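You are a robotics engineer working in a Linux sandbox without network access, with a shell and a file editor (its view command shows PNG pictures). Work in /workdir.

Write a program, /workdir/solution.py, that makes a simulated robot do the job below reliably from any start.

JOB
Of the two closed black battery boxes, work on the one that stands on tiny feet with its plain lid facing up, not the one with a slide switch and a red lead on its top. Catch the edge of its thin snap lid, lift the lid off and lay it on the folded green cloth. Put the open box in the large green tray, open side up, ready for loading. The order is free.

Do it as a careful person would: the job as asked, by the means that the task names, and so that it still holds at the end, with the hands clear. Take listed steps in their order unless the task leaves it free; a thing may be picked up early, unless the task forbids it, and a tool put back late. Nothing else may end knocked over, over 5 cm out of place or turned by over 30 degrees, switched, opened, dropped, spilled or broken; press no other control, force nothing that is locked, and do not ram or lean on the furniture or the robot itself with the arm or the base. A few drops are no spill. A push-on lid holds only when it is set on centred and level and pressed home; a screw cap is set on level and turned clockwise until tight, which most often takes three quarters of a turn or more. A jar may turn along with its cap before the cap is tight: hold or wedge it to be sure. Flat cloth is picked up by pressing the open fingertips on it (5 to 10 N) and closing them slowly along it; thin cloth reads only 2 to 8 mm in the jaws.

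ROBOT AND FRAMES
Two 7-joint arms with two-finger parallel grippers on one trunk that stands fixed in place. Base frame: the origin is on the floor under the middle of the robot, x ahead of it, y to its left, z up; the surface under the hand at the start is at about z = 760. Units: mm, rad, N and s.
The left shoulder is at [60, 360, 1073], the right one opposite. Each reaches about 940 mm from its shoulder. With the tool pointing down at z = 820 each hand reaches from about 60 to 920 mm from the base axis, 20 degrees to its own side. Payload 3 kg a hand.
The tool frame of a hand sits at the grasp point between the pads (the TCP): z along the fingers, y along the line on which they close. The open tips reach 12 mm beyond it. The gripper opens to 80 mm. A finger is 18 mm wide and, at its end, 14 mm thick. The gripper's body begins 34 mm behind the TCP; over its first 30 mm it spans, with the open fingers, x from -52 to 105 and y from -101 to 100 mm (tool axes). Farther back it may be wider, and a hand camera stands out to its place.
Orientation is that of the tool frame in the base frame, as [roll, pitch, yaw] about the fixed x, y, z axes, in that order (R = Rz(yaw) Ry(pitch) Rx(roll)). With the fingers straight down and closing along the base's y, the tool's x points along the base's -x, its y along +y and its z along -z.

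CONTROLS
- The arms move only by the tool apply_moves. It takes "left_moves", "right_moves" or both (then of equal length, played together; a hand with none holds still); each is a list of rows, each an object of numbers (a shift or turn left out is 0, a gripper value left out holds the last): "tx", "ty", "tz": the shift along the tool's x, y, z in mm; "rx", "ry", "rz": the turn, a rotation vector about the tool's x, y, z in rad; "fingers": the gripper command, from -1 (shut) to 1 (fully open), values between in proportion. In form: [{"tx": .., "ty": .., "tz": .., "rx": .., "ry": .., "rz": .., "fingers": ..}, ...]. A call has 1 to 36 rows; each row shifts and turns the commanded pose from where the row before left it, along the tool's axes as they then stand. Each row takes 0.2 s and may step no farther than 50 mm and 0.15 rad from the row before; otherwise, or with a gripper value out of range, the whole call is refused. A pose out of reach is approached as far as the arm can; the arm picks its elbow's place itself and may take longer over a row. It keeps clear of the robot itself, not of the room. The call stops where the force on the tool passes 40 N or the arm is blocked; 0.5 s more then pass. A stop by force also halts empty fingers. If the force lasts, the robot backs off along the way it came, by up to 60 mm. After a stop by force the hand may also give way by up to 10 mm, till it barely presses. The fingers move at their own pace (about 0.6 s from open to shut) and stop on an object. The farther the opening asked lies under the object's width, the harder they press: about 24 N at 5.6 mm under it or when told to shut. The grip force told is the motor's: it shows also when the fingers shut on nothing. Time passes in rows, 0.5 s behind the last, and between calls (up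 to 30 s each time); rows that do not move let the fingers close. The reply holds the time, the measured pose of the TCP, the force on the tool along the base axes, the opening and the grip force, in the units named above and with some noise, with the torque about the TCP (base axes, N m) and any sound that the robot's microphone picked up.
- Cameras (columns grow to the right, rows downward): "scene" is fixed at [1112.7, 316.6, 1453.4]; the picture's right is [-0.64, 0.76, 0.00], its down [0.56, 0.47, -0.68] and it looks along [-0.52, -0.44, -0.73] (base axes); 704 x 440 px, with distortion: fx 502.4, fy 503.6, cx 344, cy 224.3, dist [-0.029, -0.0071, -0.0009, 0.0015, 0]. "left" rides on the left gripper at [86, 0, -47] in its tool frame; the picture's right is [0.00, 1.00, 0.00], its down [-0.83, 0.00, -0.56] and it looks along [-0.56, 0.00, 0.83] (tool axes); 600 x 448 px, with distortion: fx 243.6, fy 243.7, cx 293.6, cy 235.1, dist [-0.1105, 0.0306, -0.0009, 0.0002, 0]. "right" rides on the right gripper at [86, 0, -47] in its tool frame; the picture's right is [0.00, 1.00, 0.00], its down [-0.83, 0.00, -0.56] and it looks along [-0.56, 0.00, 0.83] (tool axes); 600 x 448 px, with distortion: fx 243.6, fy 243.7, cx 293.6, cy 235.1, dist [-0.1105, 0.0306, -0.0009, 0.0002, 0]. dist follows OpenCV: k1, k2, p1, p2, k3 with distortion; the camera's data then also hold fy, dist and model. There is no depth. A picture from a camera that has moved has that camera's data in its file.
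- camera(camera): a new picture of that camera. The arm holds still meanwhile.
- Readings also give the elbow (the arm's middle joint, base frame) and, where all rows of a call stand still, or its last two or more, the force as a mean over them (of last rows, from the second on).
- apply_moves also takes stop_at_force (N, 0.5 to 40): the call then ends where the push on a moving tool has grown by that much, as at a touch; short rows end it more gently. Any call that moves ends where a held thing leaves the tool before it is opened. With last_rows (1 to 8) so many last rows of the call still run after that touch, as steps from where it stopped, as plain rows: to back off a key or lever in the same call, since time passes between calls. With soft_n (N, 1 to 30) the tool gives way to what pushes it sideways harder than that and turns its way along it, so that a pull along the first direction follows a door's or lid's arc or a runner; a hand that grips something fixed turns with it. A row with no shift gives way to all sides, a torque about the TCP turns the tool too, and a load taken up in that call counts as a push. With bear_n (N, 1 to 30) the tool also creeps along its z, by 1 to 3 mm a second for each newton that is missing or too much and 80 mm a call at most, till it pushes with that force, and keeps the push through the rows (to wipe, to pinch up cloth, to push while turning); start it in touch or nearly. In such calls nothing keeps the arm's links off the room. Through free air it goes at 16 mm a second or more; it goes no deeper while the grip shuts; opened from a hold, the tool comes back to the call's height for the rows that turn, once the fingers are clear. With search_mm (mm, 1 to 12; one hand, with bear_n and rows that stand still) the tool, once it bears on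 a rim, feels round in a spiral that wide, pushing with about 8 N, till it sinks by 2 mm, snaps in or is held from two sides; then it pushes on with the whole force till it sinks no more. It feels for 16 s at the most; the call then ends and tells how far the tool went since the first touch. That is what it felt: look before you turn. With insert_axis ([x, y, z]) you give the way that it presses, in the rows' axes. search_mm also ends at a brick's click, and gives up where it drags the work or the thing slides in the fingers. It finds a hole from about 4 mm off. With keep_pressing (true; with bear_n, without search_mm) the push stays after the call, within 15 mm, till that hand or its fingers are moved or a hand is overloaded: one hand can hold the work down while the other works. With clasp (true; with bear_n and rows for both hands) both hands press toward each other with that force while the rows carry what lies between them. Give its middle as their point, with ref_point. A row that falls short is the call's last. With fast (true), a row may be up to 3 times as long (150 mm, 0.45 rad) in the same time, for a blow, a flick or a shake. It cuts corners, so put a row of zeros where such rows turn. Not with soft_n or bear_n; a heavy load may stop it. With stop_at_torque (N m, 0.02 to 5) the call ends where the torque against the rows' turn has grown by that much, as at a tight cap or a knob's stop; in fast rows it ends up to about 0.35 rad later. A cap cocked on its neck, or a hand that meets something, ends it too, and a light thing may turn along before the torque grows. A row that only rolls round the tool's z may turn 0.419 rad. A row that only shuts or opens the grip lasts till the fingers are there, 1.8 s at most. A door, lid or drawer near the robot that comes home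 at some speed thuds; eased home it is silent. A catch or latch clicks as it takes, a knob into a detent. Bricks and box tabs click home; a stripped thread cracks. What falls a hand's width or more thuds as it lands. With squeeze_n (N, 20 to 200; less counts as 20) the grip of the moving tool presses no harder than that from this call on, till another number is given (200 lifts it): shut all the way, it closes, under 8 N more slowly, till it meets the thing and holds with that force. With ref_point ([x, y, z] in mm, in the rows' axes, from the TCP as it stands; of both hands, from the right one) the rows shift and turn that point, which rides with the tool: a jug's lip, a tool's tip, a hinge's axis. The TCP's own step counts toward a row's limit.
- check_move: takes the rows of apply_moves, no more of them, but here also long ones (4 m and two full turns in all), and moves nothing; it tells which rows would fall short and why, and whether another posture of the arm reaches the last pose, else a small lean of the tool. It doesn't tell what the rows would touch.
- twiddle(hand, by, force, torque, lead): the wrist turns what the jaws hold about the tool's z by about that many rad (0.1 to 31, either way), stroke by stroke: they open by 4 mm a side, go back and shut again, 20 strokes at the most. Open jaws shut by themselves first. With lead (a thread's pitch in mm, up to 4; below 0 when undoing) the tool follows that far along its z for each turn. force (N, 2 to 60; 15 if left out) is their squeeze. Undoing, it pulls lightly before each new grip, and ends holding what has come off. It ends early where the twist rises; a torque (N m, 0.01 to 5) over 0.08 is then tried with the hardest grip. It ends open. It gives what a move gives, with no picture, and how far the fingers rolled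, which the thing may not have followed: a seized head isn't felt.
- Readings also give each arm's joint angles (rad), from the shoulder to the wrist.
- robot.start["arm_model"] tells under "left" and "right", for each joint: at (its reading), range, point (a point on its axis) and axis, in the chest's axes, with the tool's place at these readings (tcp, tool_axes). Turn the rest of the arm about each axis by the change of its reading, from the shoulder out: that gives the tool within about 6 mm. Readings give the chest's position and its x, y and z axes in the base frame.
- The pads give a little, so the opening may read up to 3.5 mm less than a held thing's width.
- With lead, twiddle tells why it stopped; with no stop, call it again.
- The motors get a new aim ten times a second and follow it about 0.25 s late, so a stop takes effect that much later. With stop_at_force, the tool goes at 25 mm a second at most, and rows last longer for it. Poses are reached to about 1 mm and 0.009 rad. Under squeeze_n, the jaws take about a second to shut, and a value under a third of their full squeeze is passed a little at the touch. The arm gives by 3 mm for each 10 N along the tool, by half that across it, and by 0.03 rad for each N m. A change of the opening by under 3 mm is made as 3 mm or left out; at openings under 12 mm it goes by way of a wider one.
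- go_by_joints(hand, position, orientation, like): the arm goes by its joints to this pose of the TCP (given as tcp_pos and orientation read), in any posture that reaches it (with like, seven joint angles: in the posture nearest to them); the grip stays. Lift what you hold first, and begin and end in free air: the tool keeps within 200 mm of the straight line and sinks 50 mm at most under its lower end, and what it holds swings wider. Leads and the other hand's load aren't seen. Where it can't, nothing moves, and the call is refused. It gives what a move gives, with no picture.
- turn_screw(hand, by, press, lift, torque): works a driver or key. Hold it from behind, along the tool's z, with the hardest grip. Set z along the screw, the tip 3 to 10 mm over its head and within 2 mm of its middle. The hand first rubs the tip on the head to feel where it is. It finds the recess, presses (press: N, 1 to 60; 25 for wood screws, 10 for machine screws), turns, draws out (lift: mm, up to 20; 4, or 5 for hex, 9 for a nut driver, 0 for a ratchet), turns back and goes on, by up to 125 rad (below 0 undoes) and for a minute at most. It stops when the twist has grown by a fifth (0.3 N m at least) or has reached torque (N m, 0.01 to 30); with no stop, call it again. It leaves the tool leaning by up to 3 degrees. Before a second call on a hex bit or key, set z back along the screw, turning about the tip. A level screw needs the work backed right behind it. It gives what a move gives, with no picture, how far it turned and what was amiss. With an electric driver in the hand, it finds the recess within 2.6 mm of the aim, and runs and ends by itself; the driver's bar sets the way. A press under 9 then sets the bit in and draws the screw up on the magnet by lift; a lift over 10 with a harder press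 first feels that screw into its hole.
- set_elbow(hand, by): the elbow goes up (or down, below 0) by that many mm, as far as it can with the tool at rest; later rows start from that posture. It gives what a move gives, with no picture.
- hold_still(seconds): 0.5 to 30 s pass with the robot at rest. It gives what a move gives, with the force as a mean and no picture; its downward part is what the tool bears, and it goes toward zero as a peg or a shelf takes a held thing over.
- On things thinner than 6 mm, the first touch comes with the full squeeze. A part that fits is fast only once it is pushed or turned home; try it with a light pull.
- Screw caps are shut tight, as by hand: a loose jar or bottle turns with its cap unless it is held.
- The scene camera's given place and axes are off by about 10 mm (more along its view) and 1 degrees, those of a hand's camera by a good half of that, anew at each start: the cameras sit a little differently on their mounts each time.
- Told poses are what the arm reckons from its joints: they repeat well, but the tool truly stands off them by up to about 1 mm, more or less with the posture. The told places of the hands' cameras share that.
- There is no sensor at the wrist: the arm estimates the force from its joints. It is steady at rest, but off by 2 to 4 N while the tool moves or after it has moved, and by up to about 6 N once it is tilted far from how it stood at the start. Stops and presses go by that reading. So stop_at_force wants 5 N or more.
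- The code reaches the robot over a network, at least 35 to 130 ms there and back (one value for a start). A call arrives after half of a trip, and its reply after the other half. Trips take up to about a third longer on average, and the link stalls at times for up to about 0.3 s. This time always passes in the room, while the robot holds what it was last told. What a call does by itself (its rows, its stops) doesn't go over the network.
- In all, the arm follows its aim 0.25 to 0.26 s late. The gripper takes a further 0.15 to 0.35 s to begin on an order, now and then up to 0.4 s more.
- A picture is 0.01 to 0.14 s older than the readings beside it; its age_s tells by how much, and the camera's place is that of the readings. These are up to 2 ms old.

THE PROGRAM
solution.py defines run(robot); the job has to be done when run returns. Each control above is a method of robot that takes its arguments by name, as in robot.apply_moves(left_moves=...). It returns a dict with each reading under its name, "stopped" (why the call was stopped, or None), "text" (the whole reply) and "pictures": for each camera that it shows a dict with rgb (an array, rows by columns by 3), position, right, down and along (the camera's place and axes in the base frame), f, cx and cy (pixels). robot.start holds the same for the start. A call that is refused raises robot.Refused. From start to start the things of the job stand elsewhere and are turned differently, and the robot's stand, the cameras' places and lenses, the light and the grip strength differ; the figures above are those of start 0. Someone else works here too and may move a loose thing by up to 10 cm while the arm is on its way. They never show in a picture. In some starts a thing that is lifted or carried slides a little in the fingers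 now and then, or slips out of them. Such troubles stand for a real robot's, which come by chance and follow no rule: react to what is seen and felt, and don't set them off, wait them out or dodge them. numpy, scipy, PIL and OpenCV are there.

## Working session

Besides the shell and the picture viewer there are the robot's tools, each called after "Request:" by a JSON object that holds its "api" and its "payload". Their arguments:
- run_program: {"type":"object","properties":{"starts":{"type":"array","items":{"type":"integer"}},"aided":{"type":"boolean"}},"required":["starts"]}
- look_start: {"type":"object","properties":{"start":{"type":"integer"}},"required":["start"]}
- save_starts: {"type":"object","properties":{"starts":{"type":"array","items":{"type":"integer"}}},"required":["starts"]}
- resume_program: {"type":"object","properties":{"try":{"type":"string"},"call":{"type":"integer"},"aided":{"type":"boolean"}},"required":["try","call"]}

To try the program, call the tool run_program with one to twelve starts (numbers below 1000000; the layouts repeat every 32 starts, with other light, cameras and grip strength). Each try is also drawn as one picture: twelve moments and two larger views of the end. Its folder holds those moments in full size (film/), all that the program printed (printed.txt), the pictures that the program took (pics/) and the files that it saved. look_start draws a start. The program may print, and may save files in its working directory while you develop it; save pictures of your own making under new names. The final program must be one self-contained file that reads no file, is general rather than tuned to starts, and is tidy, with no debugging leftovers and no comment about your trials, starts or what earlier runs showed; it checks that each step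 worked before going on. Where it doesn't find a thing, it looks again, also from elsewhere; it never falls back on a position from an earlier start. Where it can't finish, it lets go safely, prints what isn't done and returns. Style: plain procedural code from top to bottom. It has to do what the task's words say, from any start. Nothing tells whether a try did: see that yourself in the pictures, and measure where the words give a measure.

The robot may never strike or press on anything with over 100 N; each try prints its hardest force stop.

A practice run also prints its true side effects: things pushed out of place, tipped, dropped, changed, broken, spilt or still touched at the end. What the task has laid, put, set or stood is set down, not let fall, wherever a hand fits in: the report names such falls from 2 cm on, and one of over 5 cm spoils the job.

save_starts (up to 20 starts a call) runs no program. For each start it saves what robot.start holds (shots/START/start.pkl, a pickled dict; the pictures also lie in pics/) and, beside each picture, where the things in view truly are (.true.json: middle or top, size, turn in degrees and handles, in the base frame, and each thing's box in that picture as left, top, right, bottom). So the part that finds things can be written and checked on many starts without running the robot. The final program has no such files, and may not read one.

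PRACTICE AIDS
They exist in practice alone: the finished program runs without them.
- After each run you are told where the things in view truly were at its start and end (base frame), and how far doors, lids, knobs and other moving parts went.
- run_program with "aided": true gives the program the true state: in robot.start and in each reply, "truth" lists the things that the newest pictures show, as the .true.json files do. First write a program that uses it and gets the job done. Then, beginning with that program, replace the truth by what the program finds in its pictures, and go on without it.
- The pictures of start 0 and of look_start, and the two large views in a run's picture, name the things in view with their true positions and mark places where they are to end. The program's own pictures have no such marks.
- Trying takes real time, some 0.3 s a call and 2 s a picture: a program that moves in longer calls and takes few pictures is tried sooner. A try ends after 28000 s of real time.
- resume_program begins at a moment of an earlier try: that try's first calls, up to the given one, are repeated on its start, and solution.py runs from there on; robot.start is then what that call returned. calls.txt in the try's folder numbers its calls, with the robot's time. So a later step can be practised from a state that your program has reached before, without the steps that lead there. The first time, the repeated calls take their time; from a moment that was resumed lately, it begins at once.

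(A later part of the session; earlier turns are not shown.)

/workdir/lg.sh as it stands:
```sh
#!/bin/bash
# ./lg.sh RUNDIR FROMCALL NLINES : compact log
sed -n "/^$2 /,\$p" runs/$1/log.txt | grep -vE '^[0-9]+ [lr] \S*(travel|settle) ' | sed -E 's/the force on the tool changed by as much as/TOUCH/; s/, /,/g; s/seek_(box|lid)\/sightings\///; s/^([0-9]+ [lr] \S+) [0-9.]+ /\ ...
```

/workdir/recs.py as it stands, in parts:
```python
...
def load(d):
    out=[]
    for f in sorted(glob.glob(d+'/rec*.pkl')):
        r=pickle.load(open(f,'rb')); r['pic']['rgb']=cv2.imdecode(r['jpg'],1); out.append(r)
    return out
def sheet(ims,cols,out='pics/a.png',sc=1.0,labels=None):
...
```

Request:
{"api": "run_program", "payload": {"starts": [4,7,10,14,15,17,18,19,21,22,23,24], "aided": true}}

```text
start 4: the program ran to its end; ended at 415 s after 238 calls; force stops 0; side effects: box a was dropped, not set down; footed battery box was let fall 5 cm into its place; picture: runs/069_start4/film.png
truly, at the start (base frame, mm): footed battery box middle [764.0, 123.0, 770.0], turned -94.0 degrees; folded cleaning cloth middle [551.0, -387.0, 770.0], turned -177.0 degrees; kit tray top [551.0, -156.0, 762.0], turned 173.0 degrees; kit tray middle [551.0, -156.0, 774.0], turned 173.0 degrees; purple nine volt battery middle [647.0, 216.0, 769.0], turned -89.0 degrees; red battery lead middle [665.0, 152.0, 771.0]; black battery lead middle [667.0, 154.0, 770.0]; alkaline battery middle [648.0, 239.0, 768.0], turned 3.0 degrees; alkaline battery middle [648.0, 253.0, 768.0], turned 3.0 degrees; flat battery box middle [689.0, 178.0, 771.0], turned 86.0 degrees; barrel plug middle [650.0, 103.0, 766.0], turned 123.0 degrees; flat battery box lid middle [689.0, 178.0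, 762.0], turned 86.0 degrees; nine volt holder middle [684.0, 125.0, 771.0], turned -99.0 degrees; red jumper pin middle [602.0, 277.0, 763.0], turned 162.0 degrees; gas sensor middle [720.0, 203.0, 769.0], turned -92.0 degrees; flat box plug middle [679.0, 94.0, 763.0], turned -121.0 degrees
truly, at the end (base frame, mm): footed battery box middle [510.0, -154.0, 771.0], turned -106.0 degrees; folded cleaning cloth middle [551.0, -387.0, 770.0], turned -177.0 degrees; kit tray top [550.0, -159.0, 762.0], turned 174.0 degrees; propeller middle [458.0, -566.0, 804.0], turned to 0.0 degrees (shut 0.0, open 360.0); motor module middle [450.0, -560.0, 780.0], turned -90.0 degrees; lamp module middle [550.0, -560.0, 775.0], turned -90.0 degrees; footed battery box lid middle [552.0, -383.0, 781.0], turned -113.0 degrees; red jumper pin middle [616.0, 251.0, 763.0], turned -80.0 degrees; alkaline battery middle [648.0, 253.0, 768.0], turned 3.0 degrees; alkaline battery middle [648.0, 239.0, 768.0], turned 3.0 degrees; purple nine volt battery middle [647.0, 216.0, 769.0], turned -89.0 degrees; voltmeter module middle [650.0, -560.0, 771.0], turned -90.0 degrees; microphone board middle [697.0, 251.0, 766.0], turned -90.0 degrees; line sensor middle [732.0, 318.0, 765.0], turned -83.0 degrees; digit display middle [727.0, 251.0, 767.0], turned -93.0 degrees; traffic light board middle [731.0, 281.0, 767.0], turned -78.0 degrees
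truly, parts that move: red button cap slides from 0 (shut) to 0 (open) mm: -0 at the start, -0 to -0 on the way, -0 at the end; green button cap slides from 0 (shut) to 0 (open) mm: -0 at the start, -0 to -0 on the way, -0 at the end; propeller turns from 0 (shut) to 360 (open) degrees: 0 at the start, 0 to 0 on the way, 0 at the end; yellow button cap slides from 0 (shut) to 0 (open) mm: -0 at the start, -0 to -0 on the way, -0 at the end; flat battery box switch slides from -3 (shut) to 0 (open) mm: -0 at the start, -0 to -0 on the way, -0 at the end; footed battery box switch slides from -3 (shut) to 0 (open) mm: -3 at the start, -3 to -3 on the way, -3 at the end; white button cap slides from 0 (shut) to 0 (open) mm: -0 at the start, -0 to -0 on the way, -0 at the end; blue button cap slides from 0 (shut) to 0 (open) mm: -0 at the start, -0 to -0 on the way, -0 at the end
Done: the lid lies on the cloth
Done: the open box stands in the tray

start 7: the program ran to its end; ended at 233 s after 135 calls; force stops 0; side effects: none; picture: runs/069_start7/film.png
truly, at the start (base frame, mm): footed battery box middle [814.0, 173.0, 770.0], turned -94.0 degrees; folded cleaning cloth middle [601.0, -346.0, 770.0], turned -113.0 degrees; kit tray top [583.0, -90.0, 763.0], turned -90.0 degrees; kit tray middle [583.0, -90.0, 775.0], turned -90.0 degrees; purple nine volt battery middle [697.0, 266.0, 769.0], turned -89.0 degrees; alkaline battery middle [698.0, 289.0, 768.0], turned 3.0 degrees; alkaline battery middle [698.0, 303.0, 768.0], turned 3.0 degrees; red battery lead middle [715.0, 202.0, 771.0]; black battery lead middle [717.0, 204.0, 770.0]; barrel plug middle [700.0, 153.0, 766.0], turned 107.0 degrees; red jumper wire middle [665.0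, 362.0, 762.0]; red jumper wire middle [679.0, 364.0, 762.0]; flat battery box middle [739.0, 227.0, 771.0], turned 86.0 degrees; flat battery box lid middle [739.0, 227.0, 762.0], turned 86.0 degrees; nine volt holder middle [734.0, 175.0, 771.0], turned -99.0 degrees; microphone board middle [747.0, 301.0, 766.0], turned -90.0 degrees
truly, at the end (base frame, mm): footed battery box middle [584.0, -41.0, 771.0], turned 167.0 degrees; folded cleaning cloth middle [601.0, -346.0, 770.0], turned -113.0 degrees; kit tray top [583.0, -90.0, 763.0], turned -90.0 degrees; propeller middle [508.0, -516.0, 804.0], turned to 0.0 degrees (shut 0.0, open 360.0); motor module middle [500.0, -510.0, 780.0], turned -90.0 degrees; lamp module middle [600.0, -510.0, 775.0], turned -90.0 degrees; alkaline battery middle [698.0, 303.0, 768.0], turned 3.0 degrees; alkaline battery middle [698.0, 289.0, 768.0], turned 3.0 degrees; purple nine volt battery middle [697.0, 266.0, 769.0], turned -89.0 degrees; footed battery box lid middle [602.0, -346.0, 781.0], turned 167.0 degrees; voltmeter module middle [700.0, -510.0, 771.0], turned -90.0 degrees; red battery lead middle [715.0, 202.0, 771.0]; microphone board middle [747.0, 301.0, 766.0], turned -90.0 degrees; black battery lead middle [717.0, 204.0, 770.0]; flat battery box middle [739.0, 227.0, 771.0], turned 86.0 degrees; digit display middle [777.0, 301.0, 767.0], turned -93.0 degrees
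truly, parts that move: red button cap slides from 0 (shut) to 0 (open) mm: -0 at the start, -0 to -0 on the way, -0 at the end; green button cap slides from 0 (shut) to 0 (open) mm: -0 at the start, -0 to -0 on the way, -0 at the end; blue button cap slides from 0 (shut) to 0 (open) mm: -0 at the start, -0 to -0 on the way, -0 at the end; propeller turns from 0 (shut) to 360 (open) degrees: 0 at the start, 0 to 0 on the way, 0 at the end; yellow button cap slides from 0 (shut) to 0 (open) mm: -0 at the start, -0 to -0 on the way, -0 at the end; flat battery box switch slides from -3 (shut) to 0 (open) mm: -0 at the start, -0 to -0 on the way, -0 at the end; white button cap slides from 0 (shut) to 0 (open) mm: -0 at the start, -0 to -0 on the way, -0 at the end
Done: the lid lies on the cloth
Done: the open box stands in the tray

start 10: the program ran to its end; ended at 483 s after 253 calls; force stops 3, the hardest at 40 N; side effects: none; picture: runs/069_start10/film.png
truly, at the start (base frame, mm): footed battery box middle [864.0, 123.0, 770.0], turned -94.0 degrees; folded cleaning cloth middle [690.0, -407.0, 770.0], turned -75.0 degrees; kit tray top [674.0, -194.0, 762.0], turned -5.0 degrees; kit tray middle [674.0, -194.0, 774.0], turned -5.0 degrees; propeller middle [558.0, -566.0, 804.0], turned to 0.0 degrees (shut 0.0, open 360.0); motor module middle [550.0, -560.0, 780.0], turned -90.0 degrees; purple nine volt battery middle [747.0, 216.0, 769.0], turned -89.0 degrees; alkaline battery middle [748.0, 239.0, 768.0], turned 3.0 degrees; red jumper wire middle [715.0, 312.0, 762.0]; alkaline battery middle [748.0, 253.0, 768.0], turned 3.0 degrees; red battery lead middle [765.0, 152.0, 771.0]; barrel plug middle [750.0, 103.0, 766.0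], turned 123.0 degrees; black battery lead middle [767.0, 154.0, 770.0]; lamp module middle [650.0, -560.0, 775.0], turned -90.0 degrees; red jumper wire middle [729.0, 314.0, 762.0]; black jumper wire middle [720.0, 353.0, 762.0]
truly, at the end (base frame, mm): footed battery box middle [632.0, -159.0, 771.0], turned -112.0 degrees; folded cleaning cloth middle [690.0, -408.0, 770.0], turned -74.0 degrees; kit tray top [679.0, -173.0, 762.0], turned -8.0 degrees; propeller middle [558.0, -566.0, 804.0], turned to 0.0 degrees (shut 0.0, open 360.0); motor module middle [550.0, -560.0, 780.0], turned -90.0 degrees; lamp module middle [650.0, -560.0, 775.0], turned -90.0 degrees; footed battery box lid middle [696.0, -403.0, 781.0], turned 66.0 degrees; purple nine volt battery middle [747.0, 216.0, 769.0], turned -89.0 degrees; voltmeter module middle [750.0, -560.0, 771.0], turned -90.0 degrees; red battery lead middle [765.0, 152.0, 771.0]; black battery lead middle [767.0, 154.0, 770.0]; flat battery box lid middle [789.0, 177.0, 762.0], turned 86.0 degrees; digit display middle [826.0, 234.0, 767.0], turned -89.0 degrees; flat battery box middle [789.0, 177.0, 771.0], turned 86.0 degrees; gas sensor middle [820.0, 202.0, 769.0], turned -92.0 degrees; barrel plug middle [750.0, 103.0, 766.0], turned 171.0 degrees
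truly, parts that move: propeller turns from 0 (shut) to 360 (open) degrees: 0 at the start, 0 to 0 on the way, 0 at the end; red button cap slides from 0 (shut) to 0 (open) mm: -0 at the start, -0 to -0 on the way, -0 at the end; green button cap slides from 0 (shut) to 0 (open) mm: -0 at the start, -0 to -0 on the way, -0 at the end; blue button cap slides from 0 (shut) to 0 (open) mm: -0 at the start, -0 to -0 on the way, -0 at the end; yellow button cap slides from 0 (shut) to 0 (open) mm: -0 at the start, -0 to -0 on the way, -0 at the end; flat battery box switch slides from -3 (shut) to 0 (open) mm: -0 at the start, -0 to -0 on the way, -0 at the end; white button cap slides from 0 (shut) to 0 (open) mm: -0 at the start, -0 to -0 on the way, -0 at the end
Done: the lid lies on the cloth
Done: the open box stands in the tray

start 14: the program ran to its end; ended at 198 s after 124 calls; force stops 0; side effects: box a was dropped, not set down; footed battery box was let fall 8 cm into its place; picture: runs/069_start14/film.png
truly, at the start (base frame, mm): footed battery box middle [814.0, 123.0, 770.0], turned -94.0 degrees; folded cleaning cloth middle [657.0, -409.0, 770.0], turned -64.0 degrees; kit tray top [616.0, -150.0, 763.0], turned -81.0 degrees; kit tray middle [616.0, -150.0, 775.0], turned -81.0 degrees; red jumper wire middle [665.0, 312.0, 762.0]; alkaline battery middle [698.0, 253.0, 768.0], turned 3.0 degrees; alkaline battery middle [698.0, 239.0, 768.0], turned 3.0 degrees; purple nine volt battery middle [697.0, 216.0, 769.0], turned -89.0 degrees; red jumper wire middle [679.0, 314.0, 762.0]; black jumper wire middle [670.0, 353.0, 762.0]; orange jumper wire middle [686.0, 354.0, 762.0]; green jumper wire middle [692.0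, 358.0, 762.0]; white jumper wire middle [698.0, 353.0, 762.0]; yellow jumper wire middle [711.0, 348.0, 762.0]; blue jumper wire middle [705.0, 358.0, 762.0]; red battery lead middle [715.0, 152.0, 771.0]
truly, at the end (base frame, mm): footed battery box middle [830.0, -52.0, 769.0], turned 141.0 degrees; folded cleaning cloth middle [657.0, -409.0, 770.0], turned -64.0 degrees; kit tray top [616.0, -150.0, 763.0], turned -81.0 degrees; propeller middle [508.0, -566.0, 804.0], turned to 0.0 degrees (shut 0.0, open 360.0); motor module middle [500.0, -560.0, 780.0], turned -90.0 degrees; lamp module middle [600.0, -560.0, 775.0], turned -90.0 degrees; footed battery box lid middle [657.0, -412.0, 781.0], turned -180.0 degrees; alkaline battery middle [698.0, 253.0, 768.0], turned 3.0 degrees; alkaline battery middle [698.0, 239.0, 768.0], turned 3.0 degrees; purple nine volt battery middle [697.0, 216.0, 769.0], turned -89.0 degrees; voltmeter module middle [700.0, -560.0, 771.0], turned -90.0 degrees; microphone board middle [747.0, 251.0, 766.0], turned -90.0 degrees; line sensor middle [782.0, 318.0, 765.0], turned -83.0 degrees; red battery lead middle [715.0, 152.0, 771.0]; black battery lead middle [717.0, 154.0, 770.0]; digit display middle [777.0, 251.0, 767.0], turned -93.0 degrees
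truly, parts that move: red button cap slides from 0 (shut) to 0 (open) mm: -0 at the start, -0 to -0 on the way, -0 at the end; green button cap slides from 0 (shut) to 0 (open) mm: -0 at the start, -0 to -0 on the way, -0 at the end; blue button cap slides from 0 (shut) to 0 (open) mm: -0 at the start, -0 to -0 on the way, -0 at the end; propeller turns from 0 (shut) to 360 (open) degrees: 0 at the start, 0 to 0 on the way, 0 at the end; yellow button cap slides from 0 (shut) to 0 (open) mm: -0 at the start, -0 to -0 on the way, -0 at the end; flat battery box switch slides from -3 (shut) to 0 (open) mm: -0 at the start, -0 to -0 on the way, -0 at the end; white button cap slides from 0 (shut) to 0 (open) mm: -0 at the start, -0 to -0 on the way, -0 at the end
Stopped: the battery box was not found
NOT done: the lid lies on the cloth
NOT done: the open box stands in the tray

start 15: the program ran to its end; ended at 340 s after 191 calls; force stops 0; side effects: box a was dropped, not set down; footed battery box was let fall 6 cm into its place; picture: runs/069_start15/film.png
truly, at the start (base frame, mm): footed battery box middle [864.0, 173.0, 770.0], turned -94.0 degrees; folded cleaning cloth middle [631.0, -341.0, 770.0], turned 1.0 degrees; kit tray top [648.0, -85.0, 762.0], turned 154.0 degrees; purple nine volt battery middle [747.0, 266.0, 769.0], turned -89.0 degrees; alkaline battery middle [748.0, 289.0, 768.0], turned 3.0 degrees; alkaline battery middle [748.0, 303.0, 768.0], turned 3.0 degrees; red battery lead middle [765.0, 202.0, 771.0]; black battery lead middle [767.0, 204.0, 770.0]; barrel plug middle [750.0, 153.0, 766.0], turned 123.0 degrees; red jumper wire middle [715.0, 362.0, 762.0]; kit tray middle [648.0, -85.0, 774.0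], turned 154.0 degrees; red jumper wire middle [729.0, 364.0, 762.0]; flat battery box lid middle [789.0, 227.0, 762.0], turned 86.0 degrees; flat battery box middle [789.0, 227.0, 771.0], turned 86.0 degrees; nine volt holder middle [784.0, 175.0, 771.0], turned -99.0 degrees; flat box plug middle [779.0, 144.0, 763.0], turned -121.0 degrees
truly, at the end (base frame, mm): footed battery box middle [602.0, -62.0, 771.0], turned -128.0 degrees; folded cleaning cloth middle [631.0, -341.0, 770.0], turned 1.0 degrees; kit tray top [645.0, -85.0, 762.0], turned 154.0 degrees; propeller middle [558.0, -516.0, 804.0], turned to 0.0 degrees (shut 0.0, open 360.0); motor module middle [550.0, -510.0, 780.0], turned -90.0 degrees; lamp module middle [650.0, -510.0, 775.0], turned -90.0 degrees; red jumper pin middle [702.0, 327.0, 763.0], turned 162.0 degrees; red jumper pin middle [716.0, 301.0, 763.0], turned -80.0 degrees; red jumper wire middle [715.0, 362.0, 762.0]; footed battery box lid middle [629.0, -335.0, 781.0], turned -130.0 degrees; black jumper pin middle [730.0, 360.0, 763.0], turned -73.0 degrees; red jumper wire middle [729.0, 364.0, 762.0]; black jumper wire middle [720.0, 403.0, 762.0]; orange jumper pin middle [737.0, 356.0, 763.0], turned -91.0 degrees; alkaline battery middle [748.0, 303.0, 768.0], turned 3.0 degrees; green jumper pin middle [742.0, 362.0, 763.0], turned -82.0 degrees
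truly, parts that move: red button cap slides from 0 (shut) to 0 (open) mm: -0 at the start, -0 to -0 on the way, -0 at the end; green button cap slides from 0 (shut) to 0 (open) mm: -0 at the start, -0 to -0 on the way, -0 at the end; propeller turns from 0 (shut) to 360 (open) degrees: 0 at the start, 0 to 0 on the way, 0 at the end; yellow button cap slides from 0 (shut) to 0 (open) mm: -0 at the start, -0 to -0 on the way, -0 at the end; flat battery box switch slides from -3 (shut) to 0 (open) mm: -0 at the start, -0 to -0 on the way, -0 at the end; blue button cap slides from 0 (shut) to 0 (open) mm: -0 at the start, -0 to -0 on the way, -0 at the end; white button cap slides from 0 (shut) to 0 (open) mm: -0 at the start, -0 to -0 on the way, -0 at the end
Done: the lid lies on the cloth
Done: the open box stands in the tray

start 17: the program ran to its end; ended at 282 s after 158 calls; force stops 0; side effects: none; picture: runs/069_start17/film.png
truly, at the start (base frame, mm): footed battery box middle [814.0, 123.0, 770.0], turned -94.0 degrees; folded cleaning cloth middle [645.0, -388.0, 770.0], turned 121.0 degrees; kit tray top [654.0, -141.0, 762.0], turned 24.0 degrees; kit tray middle [654.0, -141.0, 774.0], turned 24.0 degrees; purple nine volt battery middle [697.0, 216.0, 769.0], turned -89.0 degrees; alkaline battery middle [698.0, 239.0, 768.0], turned 3.0 degrees; alkaline battery middle [698.0, 253.0, 768.0], turned 3.0 degrees; red button cap middle [823.0, -273.0, 773.0], slid to -0.0 (shut 0.0, open 0.0); red jumper wire middle [665.0, 312.0, 762.0]; red battery lead middle [715.0, 152.0, 771.0]; green button cap middle [831.0, -293.0, 773.0], slid to -0.0 (shut 0.0, open 0.0); black battery lead middle [717.0, 154.0, 770.0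]; red jumper wire middle [679.0, 314.0, 762.0]; propeller middle [508.0, -566.0, 804.0], turned to 0.0 degrees (shut 0.0, open 360.0); barrel plug middle [700.0, 103.0, 766.0], turned 123.0 degrees; black jumper wire middle [670.0, 353.0, 762.0]
truly, at the end (base frame, mm): footed battery box middle [612.0, -159.0, 771.0], turned 90.0 degrees; folded cleaning cloth middle [645.0, -388.0, 770.0], turned 121.0 degrees; kit tray top [656.0, -142.0, 762.0], turned 23.0 degrees; propeller middle [508.0, -566.0, 804.0], turned to 0.0 degrees (shut 0.0, open 360.0); motor module middle [500.0, -560.0, 780.0], turned -90.0 degrees; lamp module middle [600.0, -560.0, 775.0], turned -90.0 degrees; red jumper pin middle [666.0, 251.0, 763.0], turned -80.0 degrees; footed battery box lid middle [636.0, -385.0, 781.0], turned -91.0 degrees; alkaline battery middle [698.0, 253.0, 768.0], turned 3.0 degrees; alkaline battery middle [698.0, 239.0, 768.0], turned 3.0 degrees; purple nine volt battery middle [697.0, 216.0, 769.0], turned -89.0 degrees; voltmeter module middle [700.0, -560.0, 771.0], turned -90.0 degrees; microphone board middle [747.0, 251.0, 766.0], turned -90.0 degrees; line sensor middle [782.0, 318.0, 765.0], turned -83.0 degrees; red battery lead middle [715.0, 152.0, 771.0]; black battery lead middle [717.0, 154.0, 770.0]
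truly, parts that move: red button cap slides from 0 (shut) to 0 (open) mm: -0 at the start, -0 to -0 on the way, -0 at the end; green button cap slides from 0 (shut) to 0 (open) mm: -0 at the start, -0 to -0 on the way, -0 at the end; propeller turns from 0 (shut) to 360 (open) degrees: 0 at the start, 0 to 0 on the way, 0 at the end; blue button cap slides from 0 (shut) to 0 (open) mm: -0 at the start, -0 to -0 on the way, -0 at the end; white button cap slides from 0 (shut) to 0 (open) mm: -0 at the start, -0 to -0 on the way, -0 at the end; yellow button cap slides from 0 (shut) to 0 (open) mm: -0 at the start, -0 to -0 on the way, -0 at the end; flat battery box switch slides from -3 (shut) to 0 (open) mm: -0 at the start, -0 to -0 on the way, -0 at the end; footed battery box switch slides from -3 (shut) to 0 (open) mm: -3 at the start, -3 to -3 on the way, -3 at the end
Done: the lid lies on the cloth
Done: the open box stands in the tray

start 18: the program ran to its end; ended at 228 s after 148 calls; force stops 0; side effects: box a was dropped, not set down; footed battery box was let fall 8 cm into its place; picture: runs/069_start18/film.png
truly, at the start (base frame, mm): footed battery box middle [764.0, 173.0, 770.0], turned -94.0 degrees; folded cleaning cloth middle [583.0, -340.0, 770.0], turned 46.0 degrees; kit tray top [595.0, -110.0, 762.0], turned 166.0 degrees; kit tray middle [595.0, -110.0, 774.0], turned 166.0 degrees; purple nine volt battery middle [647.0, 266.0, 769.0], turned -89.0 degrees; alkaline battery middle [648.0, 289.0, 768.0], turned 3.0 degrees; alkaline battery middle [648.0, 303.0, 768.0], turned 3.0 degrees; red battery lead middle [665.0, 202.0, 771.0]; red jumper wire middle [615.0, 362.0, 762.0]; black battery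 lead middle [667.0, 204.0, 770.0]; red jumper wire middle [629.0, 364.0, 762.0]; barrel plug middle [650.0, 153.0, 766.0], turned 123.0 degrees; flat battery box middle [689.0, 227.0, 771.0], turned 86.0 degrees; flat battery box lid middle [689.0, 227.0, 762.0], turned 86.0 degrees; black jumper wire middle [620.0, 403.0, 762.0]; microphone board middle [697.0, 301.0, 766.0], turned -90.0 degrees
truly, at the end (base frame, mm): footed battery box middle [586.0, -79.0, 771.0], turned -114.0 degrees; folded cleaning cloth middle [583.0, -340.0, 770.0], turned 46.0 degrees; kit tray top [595.0, -111.0, 762.0], turned 166.0 degrees; propeller middle [458.0, -516.0, 804.0], turned to 0.0 degrees (shut 0.0, open 360.0); motor module middle [450.0, -510.0, 780.0], turned -90.0 degrees; lamp module middle [550.0, -510.0, 775.0], turned -90.0 degrees; red jumper pin middle [602.0, 327.0, 763.0], turned 162.0 degrees; red jumper pin middle [616.0, 301.0, 763.0], turned -80.0 degrees; red jumper wire middle [615.0, 362.0, 762.0]; black jumper pin middle [630.0, 360.0, 763.0], turned -73.0 degrees; red jumper wire middle [629.0, 364.0, 762.0]; alkaline battery middle [648.0, 303.0, 768.0], turned 3.0 degrees; orange jumper pin middle [637.0, 356.0, 763.0], turned -91.0 degrees; alkaline battery middle [648.0, 289.0, 768.0], turned 3.0 degrees; green jumper pin middle [642.0, 362.0, 763.0], turned -82.0 degrees; purple nine volt battery middle [647.0, 266.0, 769.0], turned -89.0 degrees
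truly, parts that move: red button cap slides from 0 (shut) to 0 (open) mm: -0 at the start, -0 to -0 on the way, -0 at the end; green button cap slides from 0 (shut) to 0 (open) mm: -0 at the start, -0 to -0 on the way, -0 at the end; blue button cap slides from 0 (shut) to 0 (open) mm: -0 at the start, -0 to -0 on the way, -0 at the end; white button cap slides from 0 (shut) to 0 (open) mm: -0 at the start, -0 to -0 on the way, -0 at the end; propeller turns from 0 (shut) to 360 (open) degrees: 0 at the start, 0 to 0 on the way, 0 at the end; yellow button cap slides from 0 (shut) to 0 (open) mm: -0 at the start, -0 to -0 on the way, -0 at the end; flat battery box switch slides from -3 (shut) to 0 (open) mm: -0 at the start, -0 to -0 on the way, -0 at the end
Done: the lid lies on the cloth
Done: the open box stands in the tray

start 19: the program ran to its end; ended at 339 s after 183 calls; force stops 0; side effects: none; picture: runs/069_start19/film.png
truly, at the start (base frame, mm): footed battery box middle [764.0, 173.0, 770.0], turned -94.0 degrees; folded cleaning cloth middle [601.0, -326.0, 770.0], turned -61.0 degrees; kit tray top [575.0, -88.0, 763.0], turned 93.0 degrees; kit tray middle [575.0, -88.0, 775.0], turned 93.0 degrees; alkaline battery middle [648.0, 303.0, 768.0], turned 3.0 degrees; alkaline battery middle [648.0, 289.0, 768.0], turned 3.0 degrees; purple nine volt battery middle [647.0, 266.0, 769.0], turned -89.0 degrees; red jumper pin middle [616.0, 301.0, 763.0], turned -80.0 degrees; red jumper wire middle [615.0, 362.0, 762.0]; red jumper wire middle [629.0, 364.0, 762.0]; microphone board middle [697.0, 301.0, 766.0], turned -90.0 degrees; flat battery box middle [689.0, 227.0, 771.0], turned 86.0 degrees; red battery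 lead middle [665.0, 202.0, 771.0]; black battery lead middle [667.0, 204.0, 770.0]; digit display middle [727.0, 301.0, 767.0], turned -93.0 degrees; digit display middle [726.0, 284.0, 767.0], turned -89.0 degrees
truly, at the end (base frame, mm): footed battery box middle [577.0, -46.0, 771.0], turned -3.0 degrees; folded cleaning cloth middle [601.0, -326.0, 770.0], turned -61.0 degrees; kit tray top [575.0, -90.0, 763.0], turned 93.0 degrees; propeller middle [458.0, -516.0, 804.0], turned to 0.0 degrees (shut 0.0, open 360.0); motor module middle [450.0, -510.0, 780.0], turned -90.0 degrees; lamp module middle [550.0, -510.0, 775.0], turned -90.0 degrees; alkaline battery middle [648.0, 303.0, 768.0], turned 3.0 degrees; alkaline battery middle [648.0, 289.0, 768.0], turned 3.0 degrees; purple nine volt battery middle [647.0, 266.0, 769.0], turned -89.0 degrees; voltmeter module middle [650.0, -510.0, 771.0], turned -90.0 degrees; microphone board middle [697.0, 301.0, 766.0], turned -90.0 degrees; red battery lead middle [665.0, 202.0, 771.0]; black battery lead middle [667.0, 204.0, 770.0]; flat battery box middle [689.0, 227.0, 771.0], turned 86.0 degrees; digit display middle [727.0, 301.0, 767.0], turned -93.0 degrees; footed battery box lid middle [603.0, -325.0, 781.0], turned 179.0 degrees
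truly, parts that move: red button cap slides from 0 (shut) to 0 (open) mm: -0 at the start, -0 to -0 on the way, -0 at the end; green button cap slides from 0 (shut) to 0 (open) mm: -0 at the start, -0 to -0 on the way, -0 at the end; blue button cap slides from 0 (shut) to 0 (open) mm: -0 at the start, -0 to -0 on the way, -0 at the end; white button cap slides from 0 (shut) to 0 (open) mm: -0 at the start, -0 to -0 on the way, -0 at the end; propeller turns from 0 (shut) to 360 (open) degrees: 0 at the start, 0 to 0 on the way, 0 at the end; yellow button cap slides from 0 (shut) to 0 (open) mm: -0 at the start, -0 to -0 on the way, -0 at the end; flat battery box switch slides from -3 (shut) to 0 (open) mm: -0 at the start, -0 to -0 on the way, -0 at the end; footed battery box switch slides from -3 (shut) to 0 (open) mm: -3 at the start, -3 to -3 on the way, -3 at the end
Done: the lid lies on the cloth
Done: the open box stands in the tray

start 21: the program ran to its end; ended at 197 s after 112 calls; force stops 0; side effects: none; picture: runs/069_start21/film.png
truly, at the start (base frame, mm): footed battery box middle [864.0, 123.0, 770.0], turned -94.0 degrees; folded cleaning cloth middle [670.0, -369.0, 770.0], turned -71.0 degrees; kit tray top [633.0, -140.0, 763.0], turned -90.0 degrees; kit tray middle [633.0, -140.0, 775.0], turned -90.0 degrees; purple nine volt battery middle [747.0, 216.0, 769.0], turned -89.0 degrees; alkaline battery middle [748.0, 239.0, 768.0], turned 3.0 degrees; alkaline battery middle [748.0, 253.0, 768.0], turned 3.0 degrees; red jumper wire middle [715.0, 312.0, 762.0]; red battery lead middle [765.0, 152.0, 771.0]; black battery lead middle [767.0, 154.0, 770.0]; red jumper wire middle [729.0, 314.0, 762.0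]; barrel plug middle [750.0, 103.0, 766.0], turned 107.0 degrees; propeller middle [558.0, -566.0, 804.0], turned to 0.0 degrees (shut 0.0, open 360.0); black jumper wire middle [720.0, 353.0, 762.0]; motor module middle [550.0, -560.0, 780.0], turned -90.0 degrees; orange jumper wire middle [736.0, 354.0, 762.0]
truly, at the end (base frame, mm): footed battery box middle [488.0, 224.0, 769.0], turned -136.0 degrees; folded cleaning cloth middle [670.0, -369.0, 770.0], turned -71.0 degrees; kit tray top [633.0, -140.0, 763.0], turned -90.0 degrees; propeller middle [558.0, -566.0, 804.0], turned to 0.0 degrees (shut 0.0, open 360.0); motor module middle [550.0, -560.0, 780.0], turned -90.0 degrees; footed box plug middle [502.0, 293.0, 762.0], turned 56.0 degrees; red battery lead middle [528.0, 228.0, 764.0]; black battery lead middle [526.0, 227.0, 763.0]; lamp module middle [650.0, -560.0, 775.0], turned -90.0 degrees; red jumper wire middle [715.0, 312.0, 762.0]; black jumper wire middle [720.0, 353.0, 762.0]; red jumper wire middle [729.0, 314.0, 762.0]; footed battery box lid middle [669.0, -367.0, 781.0], turned 178.0 degrees; alkaline battery middle [748.0, 253.0, 768.0], turned 3.0 degrees; alkaline battery middle [748.0, 239.0, 768.0], turned 3.0 degrees; purple nine volt battery middle [747.0, 216.0, 769.0], turned -89.0 degrees
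truly, parts that move: propeller turns from 0 (shut) to 360 (open) degrees: 0 at the start, 0 to 0 on the way, 0 at the end; red button cap slides from 0 (shut) to 0 (open) mm: -0 at the start, -0 to -0 on the way, -0 at the end; green button cap slides from 0 (shut) to 0 (open) mm: -0 at the start, -0 to -0 on the way, -0 at the end; blue button cap slides from 0 (shut) to 0 (open) mm: -0 at the start, -0 to -0 on the way, -0 at the end; white button cap slides from 0 (shut) to 0 (open) mm: -0 at the start, -0 to -0 on the way, -0 at the end; yellow button cap slides from 0 (shut) to 0 (open) mm: -0 at the start, -0 to -0 on the way, -0 at the end; flat battery box switch slides from -3 (shut) to 0 (open) mm: -0 at the start, -0 to -0 on the way, -0 at the end
Stopped: the battery box was not found
NOT done: the lid lies on the cloth
NOT done: the open box stands in the tray

start 22: the program ran to its end; ended at 580 s after 321 calls; force stops 1, the hardest at 40 N; side effects: none; picture: runs/069_start22/film.png
truly, at the start (base frame, mm): footed battery box middle [764.0, 173.0, 770.0], turned -94.0 degrees; folded cleaning cloth middle [541.0, -343.0, 770.0], turned 157.0 degrees; kit tray top [590.0, -65.0, 762.0], turned 3.0 degrees; kit tray middle [590.0, -65.0, 774.0], turned 3.0 degrees; purple nine volt battery middle [647.0, 266.0, 769.0], turned -89.0 degrees; alkaline battery middle [648.0, 289.0, 768.0], turned 3.0 degrees; alkaline battery middle [648.0, 303.0, 768.0], turned 3.0 degrees; red jumper wire middle [615.0, 362.0, 762.0]; red battery lead middle [665.0, 202.0, 771.0]; red button cap middle [773.0, -223.0, 773.0], slid to -0.0 (shut 0.0, open 0.0); black battery lead middle [667.0, 204.0, 770.0]; barrel plug middle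 [650.0, 153.0, 766.0], turned 123.0 degrees; red jumper wire middle [629.0, 364.0, 762.0]; green button cap middle [781.0, -243.0, 773.0], slid to -0.0 (shut 0.0, open 0.0); push button middle [781.0, -243.0, 765.0], turned -40.0 degrees; black jumper wire middle [620.0, 403.0, 762.0]
truly, at the end (base frame, mm): footed battery box middle [538.0, -63.0, 771.0], turned -104.0 degrees; folded cleaning cloth middle [541.0, -343.0, 770.0], turned 157.0 degrees; kit tray top [587.0, -66.0, 762.0], turned 3.0 degrees; propeller middle [458.0, -516.0, 804.0], turned to 0.0 degrees (shut 0.0, open 360.0); motor module middle [450.0, -510.0, 780.0], turned -90.0 degrees; lamp module middle [550.0, -510.0, 775.0], turned -90.0 degrees; red jumper pin middle [602.0, 327.0, 763.0], turned 162.0 degrees; red jumper pin middle [616.0, 301.0, 763.0], turned -80.0 degrees; red jumper wire middle [615.0, 362.0, 762.0]; red jumper wire middle [629.0, 364.0, 762.0]; alkaline battery middle [648.0, 303.0, 768.0], turned 3.0 degrees; alkaline battery middle [648.0, 289.0, 768.0], turned 3.0 degrees; black jumper wire middle [620.0, 403.0, 762.0]; purple nine volt battery middle [647.0, 266.0, 769.0], turned -89.0 degrees; orange jumper wire middle [636.0, 404.0, 762.0]; footed battery box lid middle [544.0, -349.0, 781.0], turned -102.0 degrees
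truly, parts that move: red button cap slides from 0 (shut) to 0 (open) mm: -0 at the start, -0 to -0 on the way, -0 at the end; green button cap slides from 0 (shut) to 0 (open) mm: -0 at the start, -0 to -0 on the way, -0 at the end; blue button cap slides from 0 (shut) to 0 (open) mm: -0 at the start, -0 to -0 on the way, -0 at the end; white button cap slides from 0 (shut) to 0 (open) mm: -0 at the start, -0 to -0 on the way, -0 at the end; propeller turns from 0 (shut) to 360 (open) degrees: 0 at the start, 0 to 0 on the way, 0 at the end; yellow button cap slides from 0 (shut) to 0 (open) mm: -0 at the start, -0 to -0 on the way, -0 at the end; flat battery box switch slides from -3 (shut) to 0 (open) mm: -0 at the start, -0 to -0 on the way, -0 at the end; footed battery box switch slides from -3 (shut) to 0 (open) mm: -3 at the start, -3 to -3 on the way, -3 at the end
Done: the lid lies on the cloth
Done: the open box stands in the tray

start 23: the program ran to its end; ended at 223 s after 135 calls; force stops 0; side effects: box a was dropped, not set down; footed battery box was let fall 8 cm into its place; picture: runs/069_start23/film.png
truly, at the start (base frame, mm): footed battery box middle [864.0, 123.0, 770.0], turned -94.0 degrees; folded cleaning cloth middle [702.0, -411.0, 770.0], turned -90.0 degrees; kit tray top [695.0, -176.0, 762.0], turned 19.0 degrees; red jumper wire middle [715.0, 312.0, 762.0]; alkaline battery middle [748.0, 253.0, 768.0], turned 3.0 degrees; red jumper wire middle [729.0, 314.0, 762.0]; alkaline battery middle [748.0, 239.0, 768.0], turned 3.0 degrees; purple nine volt battery middle [747.0, 216.0, 769.0], turned -89.0 degrees; black jumper wire middle [720.0, 353.0, 762.0]; orange jumper wire middle [736.0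, 354.0, 762.0]; green jumper wire middle [742.0, 358.0, 762.0]; white jumper wire middle [748.0, 353.0, 762.0]; blue jumper wire middle [755.0, 358.0, 762.0]; yellow jumper wire middle [761.0, 348.0, 762.0]; microphone board middle [797.0, 250.0, 766.0], turned -90.0 degrees; red battery lead middle [765.0, 152.0, 771.0]
truly, at the end (base frame, mm): footed battery box middle [644.0, -190.0, 771.0], turned -85.0 degrees; folded cleaning cloth middle [702.0, -411.0, 770.0], turned -90.0 degrees; kit tray top [695.0, -176.0, 762.0], turned 19.0 degrees; propeller middle [558.0, -566.0, 804.0], turned to 0.0 degrees (shut 0.0, open 360.0); motor module middle [550.0, -560.0, 780.0], turned -90.0 degrees; lamp module middle [650.0, -560.0, 775.0], turned -90.0 degrees; red jumper wire middle [715.0, 312.0, 762.0]; footed battery box lid middle [701.0, -408.0, 781.0], turned -85.0 degrees; alkaline battery middle [748.0, 253.0, 768.0], turned 3.0 degrees; alkaline battery middle [748.0, 239.0, 768.0], turned 3.0 degrees; purple nine volt battery middle [747.0, 216.0, 769.0], turned -89.0 degrees; voltmeter module middle [750.0, -560.0, 771.0], turned -90.0 degrees; microphone board middle [797.0, 250.0, 766.0], turned -90.0 degrees; red battery lead middle [765.0, 152.0, 771.0]; black battery lead middle [767.0, 154.0, 770.0]; digit display middle [827.0, 251.0, 767.0], turned -93.0 degrees
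truly, parts that move: propeller turns from 0 (shut) to 360 (open) degrees: 0 at the start, 0 to 0 on the way, 0 at the end; yellow button cap slides from 0 (shut) to 0 (open) mm: -0 at the start, -0 to -0 on the way, -0 at the end; flat battery box switch slides from -3 (shut) to 0 (open) mm: -0 at the start, -0 to -0 on the way, -0 at the end; red button cap slides from 0 (shut) to 0 (open) mm: -0 at the start, -0 to -0 on the way, -0 at the end; green button cap slides from 0 (shut) to 0 (open) mm: -0 at the start, -0 to -0 on the way, -0 at the end; blue button cap slides from 0 (shut) to 0 (open) mm: -0 at the start, -0 to -0 on the way, -0 at the end; white button cap slides from 0 (shut) to 0 (open) mm: -0 at the start, -0 to -0 on the way, -0 at the end
Done: the lid lies on the cloth
Done: the open box stands in the tray

start 24: the program ran to its end; ended at 289 s after 165 calls; force stops 0; side effects: none; picture: runs/069_start24/film.png
truly, at the start (base frame, mm): footed battery box middle [814.0, 123.0, 770.0], turned -94.0 degrees; folded cleaning cloth middle [583.0, -399.0, 770.0], turned -171.0 degrees; kit tray top [698.0, -115.0, 763.0], turned -172.0 degrees; kit tray middle [698.0, -115.0, 775.0], turned -172.0 degrees; purple nine volt battery middle [697.0, 216.0, 769.0], turned -89.0 degrees; alkaline battery middle [698.0, 239.0, 768.0], turned 3.0 degrees; alkaline battery middle [698.0, 253.0, 768.0], turned 3.0 degrees; red battery lead middle [715.0, 152.0, 771.0]; black battery lead middle [717.0, 154.0, 770.0]; barrel plug middle [700.0, 103.0, 766.0], turned 115.0 degrees; flat battery box middle [739.0, 177.0, 771.0], turned 86.0 degrees; red jumper wire middle [665.0, 312.0, 762.0]; flat battery box lid middle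 [739.0, 177.0, 762.0], turned 86.0 degrees; orange jumper pin middle [687.0, 306.0, 763.0], turned -91.0 degrees; red jumper wire middle [679.0, 314.0, 762.0]; yellow jumper pin middle [709.0, 295.0, 763.0], turned -73.0 degrees
truly, at the end (base frame, mm): footed battery box middle [748.0, -99.0, 772.0], turned -168.0 degrees; folded cleaning cloth middle [583.0, -399.0, 770.0], turned -171.0 degrees; kit tray top [699.0, -117.0, 763.0], turned -172.0 degrees; propeller middle [508.0, -566.0, 804.0], turned to 0.0 degrees (shut 0.0, open 360.0); motor module middle [500.0, -560.0, 780.0], turned -90.0 degrees; lamp module middle [600.0, -560.0, 775.0], turned -90.0 degrees; footed battery box lid middle [584.0, -396.0, 781.0], turned -98.0 degrees; red jumper wire middle [665.0, 312.0, 762.0]; red jumper pin middle [652.0, 277.0, 763.0], turned 162.0 degrees; black jumper wire middle [670.0, 353.0, 762.0]; red jumper wire middle [679.0, 314.0, 762.0]; red jumper pin middle [666.0, 251.0, 763.0], turned -80.0 degrees; orange jumper pin middle [687.0, 306.0, 763.0], turned -91.0 degrees; orange jumper wire middle [686.0, 354.0, 762.0]; green jumper pin middle [692.0, 312.0, 763.0], turned -82.0 degrees; green jumper wire middle [692.0, 358.0, 762.0]
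truly, parts that move: red button cap slides from 0 (shut) to 0 (open) mm: -0 at the start, -0 to -0 on the way, -0 at the end; green button cap slides from 0 (shut) to 0 (open) mm: -0 at the start, -0 to -0 on the way, -0 at the end; blue button cap slides from 0 (shut) to 0 (open) mm: -0 at the start, -0 to -0 on the way, -0 at the end; propeller turns from 0 (shut) to 360 (open) degrees: 0 at the start, 0 to 0 on the way, 0 at the end; yellow button cap slides from 0 (shut) to 0 (open) mm: -0 at the start, -0 to -0 on the way, -0 at the end; flat battery box switch slides from -3 (shut) to 0 (open) mm: -0 at the start, -0 to -0 on the way, 0 at the end; footed battery box switch slides from -3 (shut) to 0 (open) mm: -3 at the start, -3 to -3 on the way, -3 at the end; white button cap slides from 0 (shut) to 0 (open) mm: -0 at the start, -0 to -0 on the way, -0 at the end
Done: the lid lies on the cloth
Done: the open box stands in the tray
```

```bash
cd /workdir; for s in 14 21; do echo == $s; n=$(grep -m1 -E "^[0-9]+ r \S*toss" runs/069_start$s/log.txt | cut -d' ' -f1); ./lg.sh 069_start$s $((n+9)) 45 | cut -c1-125; done
```

```text
== 14
91 r lay_lid/toss [607.9,-87.6,875.8] [-3.138,0.005,-1.52] [-1.1,-0.3,-2.5] g 32.3 30.2 
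92 r lay_lid/toss [693.9,-84.3,875.3] [2.583,0.0,-1.524] [1.1,0.7,-1.4] g 32.1 29.9 
93 r lay_lid/toss/fingers [694.8,-84.2,875.4] [2.585,0.0,-1.526] [1.1,0.5,-1.5] g 80.1 0.1 
94 r lay_lid/toss [737.5,-81.2,925.8] [3.138,-0.005,-1.518] [-0.3,1.4,-0.8] g 80.1 0.0 
RES tossed [(box[830.0,-52.0,769.0],141.0,1)]
96 r inspect (box[830,-52,769],141,1) (lid[657,-412,781],-180,0)
100 r seek_box/sightings (box[830,-52,769],141,1)
102 r seek_box/sightings (box[830,-52,769],141,1)
104 r inspect (box[830,-52,769],141,1)
108 r seek_box/sightings (box[830,-52,769],141,1) (lid[657,-412,781],-180,0)
110 r seek_box/sightings (box[830,-52,769],141,1)
112 r seek_box/sightings (box[830,-52,769],141,1)
114 r inspect (box[830,-52,769],141,1) (lid[657,-412,781],-180,0)
118 r inspect (box[830,-52,769],141,1) (lid[657,-412,781],-180,0)
PRINT Stopped: the battery box was not found
121 l set_down/let_go/fingers [541.6,331.1,996.8] [3.131,-0.435,-0.073] [0.7,-0.7,0.6] g 52.7 0.1 
122 l rest [540.3,329.5,1000.4] [-3.138,-0.438,-0.07] [0.5,-0.6,-1.2] g 52.7 0.1 
123 r set_down/let_go/fingers [641.9,-53.0,873.8] [-3.142,-0.174,-3.14] [-0.7,0.8,0.5] g 80.1 0.1 
124 r rest [500.0,-500.9,1001.1] [-3.142,-0.174,-3.14] [-1.1,0.7,-1.6] g 80.1 0.0 
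PRINT NOT done: the lid lies on the cloth
PRINT NOT done: the open box stands in the tray
== 21
79 r lay_lid/toss [637.0,-68.8,875.4] [-3.138,-0.002,-1.599] [-1.0,-0.1,-0.9] g 32.4 32.9 
80 r lay_lid/toss [508.0,-65.7,877.0] [2.222,0.002,-1.6] [-1.7,-1.3,-1.7] g 32.4 32.7 
81 r lay_lid/toss/fingers [508.0,-65.7,877.0] [2.222,0.002,-1.6] [-1.8,-1.3,-1.5] g 80.1 0.1 
82 r lay_lid/toss [506.6,-65.9,925.0] [-3.142,-0.002,-1.6] [0.1,-0.7,-1.2] g 80.1 0.1 heard: thud
RES tossed [(box[488.0,224.0,769.0],-136.0,0)]
84 r inspect (box[488,224,769],-136,0) (lid[669,-367,781],178,0)
88 r seek_box/sightings (box[488,224,769],-136,0)
90 r seek_box/sightings (box[488,224,769],-136,0)
92 r seek_box/sightings (box[488,224,769],-136,0) (lid[669,-367,781],178,0)
94 r inspect (box[488,224,769],-136,0) (lid[669,-367,781],178,0)
 thing plain [ 667.9 -365.6 780.4] [88.6 -0.4 -5. ] 1.0 0.03 0.045 0.21 -0.07
98 r seek_box/sightings (box[488,224,769],-136,0)
100 r seek_box/sightings (box[488,224,769],-136,0)
102 r inspect (box[488,224,769],-136,0) (lid[669,-367,781],178,0)
106 r inspect (box[488,224,769],-136,0) (lid[669,-367,781],178,0)
PRINT Stopped: the battery box was not found
109 l set_down/let_go/fingers [540.4,329.9,999.9] [-3.14,-0.438,-0.075] [-0.3,0.1,-0.8] g 52.8 0.0 
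110 l rest [540.4,329.9,999.9] [-3.14,-0.438,-0.075] [-0.2,0.2,-0.9] g 52.8 0.0 
111 r set_down/let_go/fingers [670.8,-34.5,873.7] [3.141,-0.175,-3.14] [-0.9,0.4,-1.2] g 80.1 0.0 
112 r rest [499.7,-500.3,1001.5] [-3.141,-0.173,-3.138] [-0.8,0.5,-1.4] g 80.1 0.1 
PRINT NOT done: the lid lies on the cloth
PRINT NOT done: the open box stands in the tray
```

```bash
cd /workdir && python3 - <<'EOF'
import recs
ims=[];L=[]
for d,cs in (('069_start14',(102,104,106)),('069_start21',(88,98,100))):
    for r in recs.load('runs/'+d):
        if r['call'] in cs: ims.append(r['pic']['rgb']); L.append(f"{d} c{r['call']}")
recs.sheet(ims,3,sc=0.8,labels=L)
EOF
```

```text
(no output)
```

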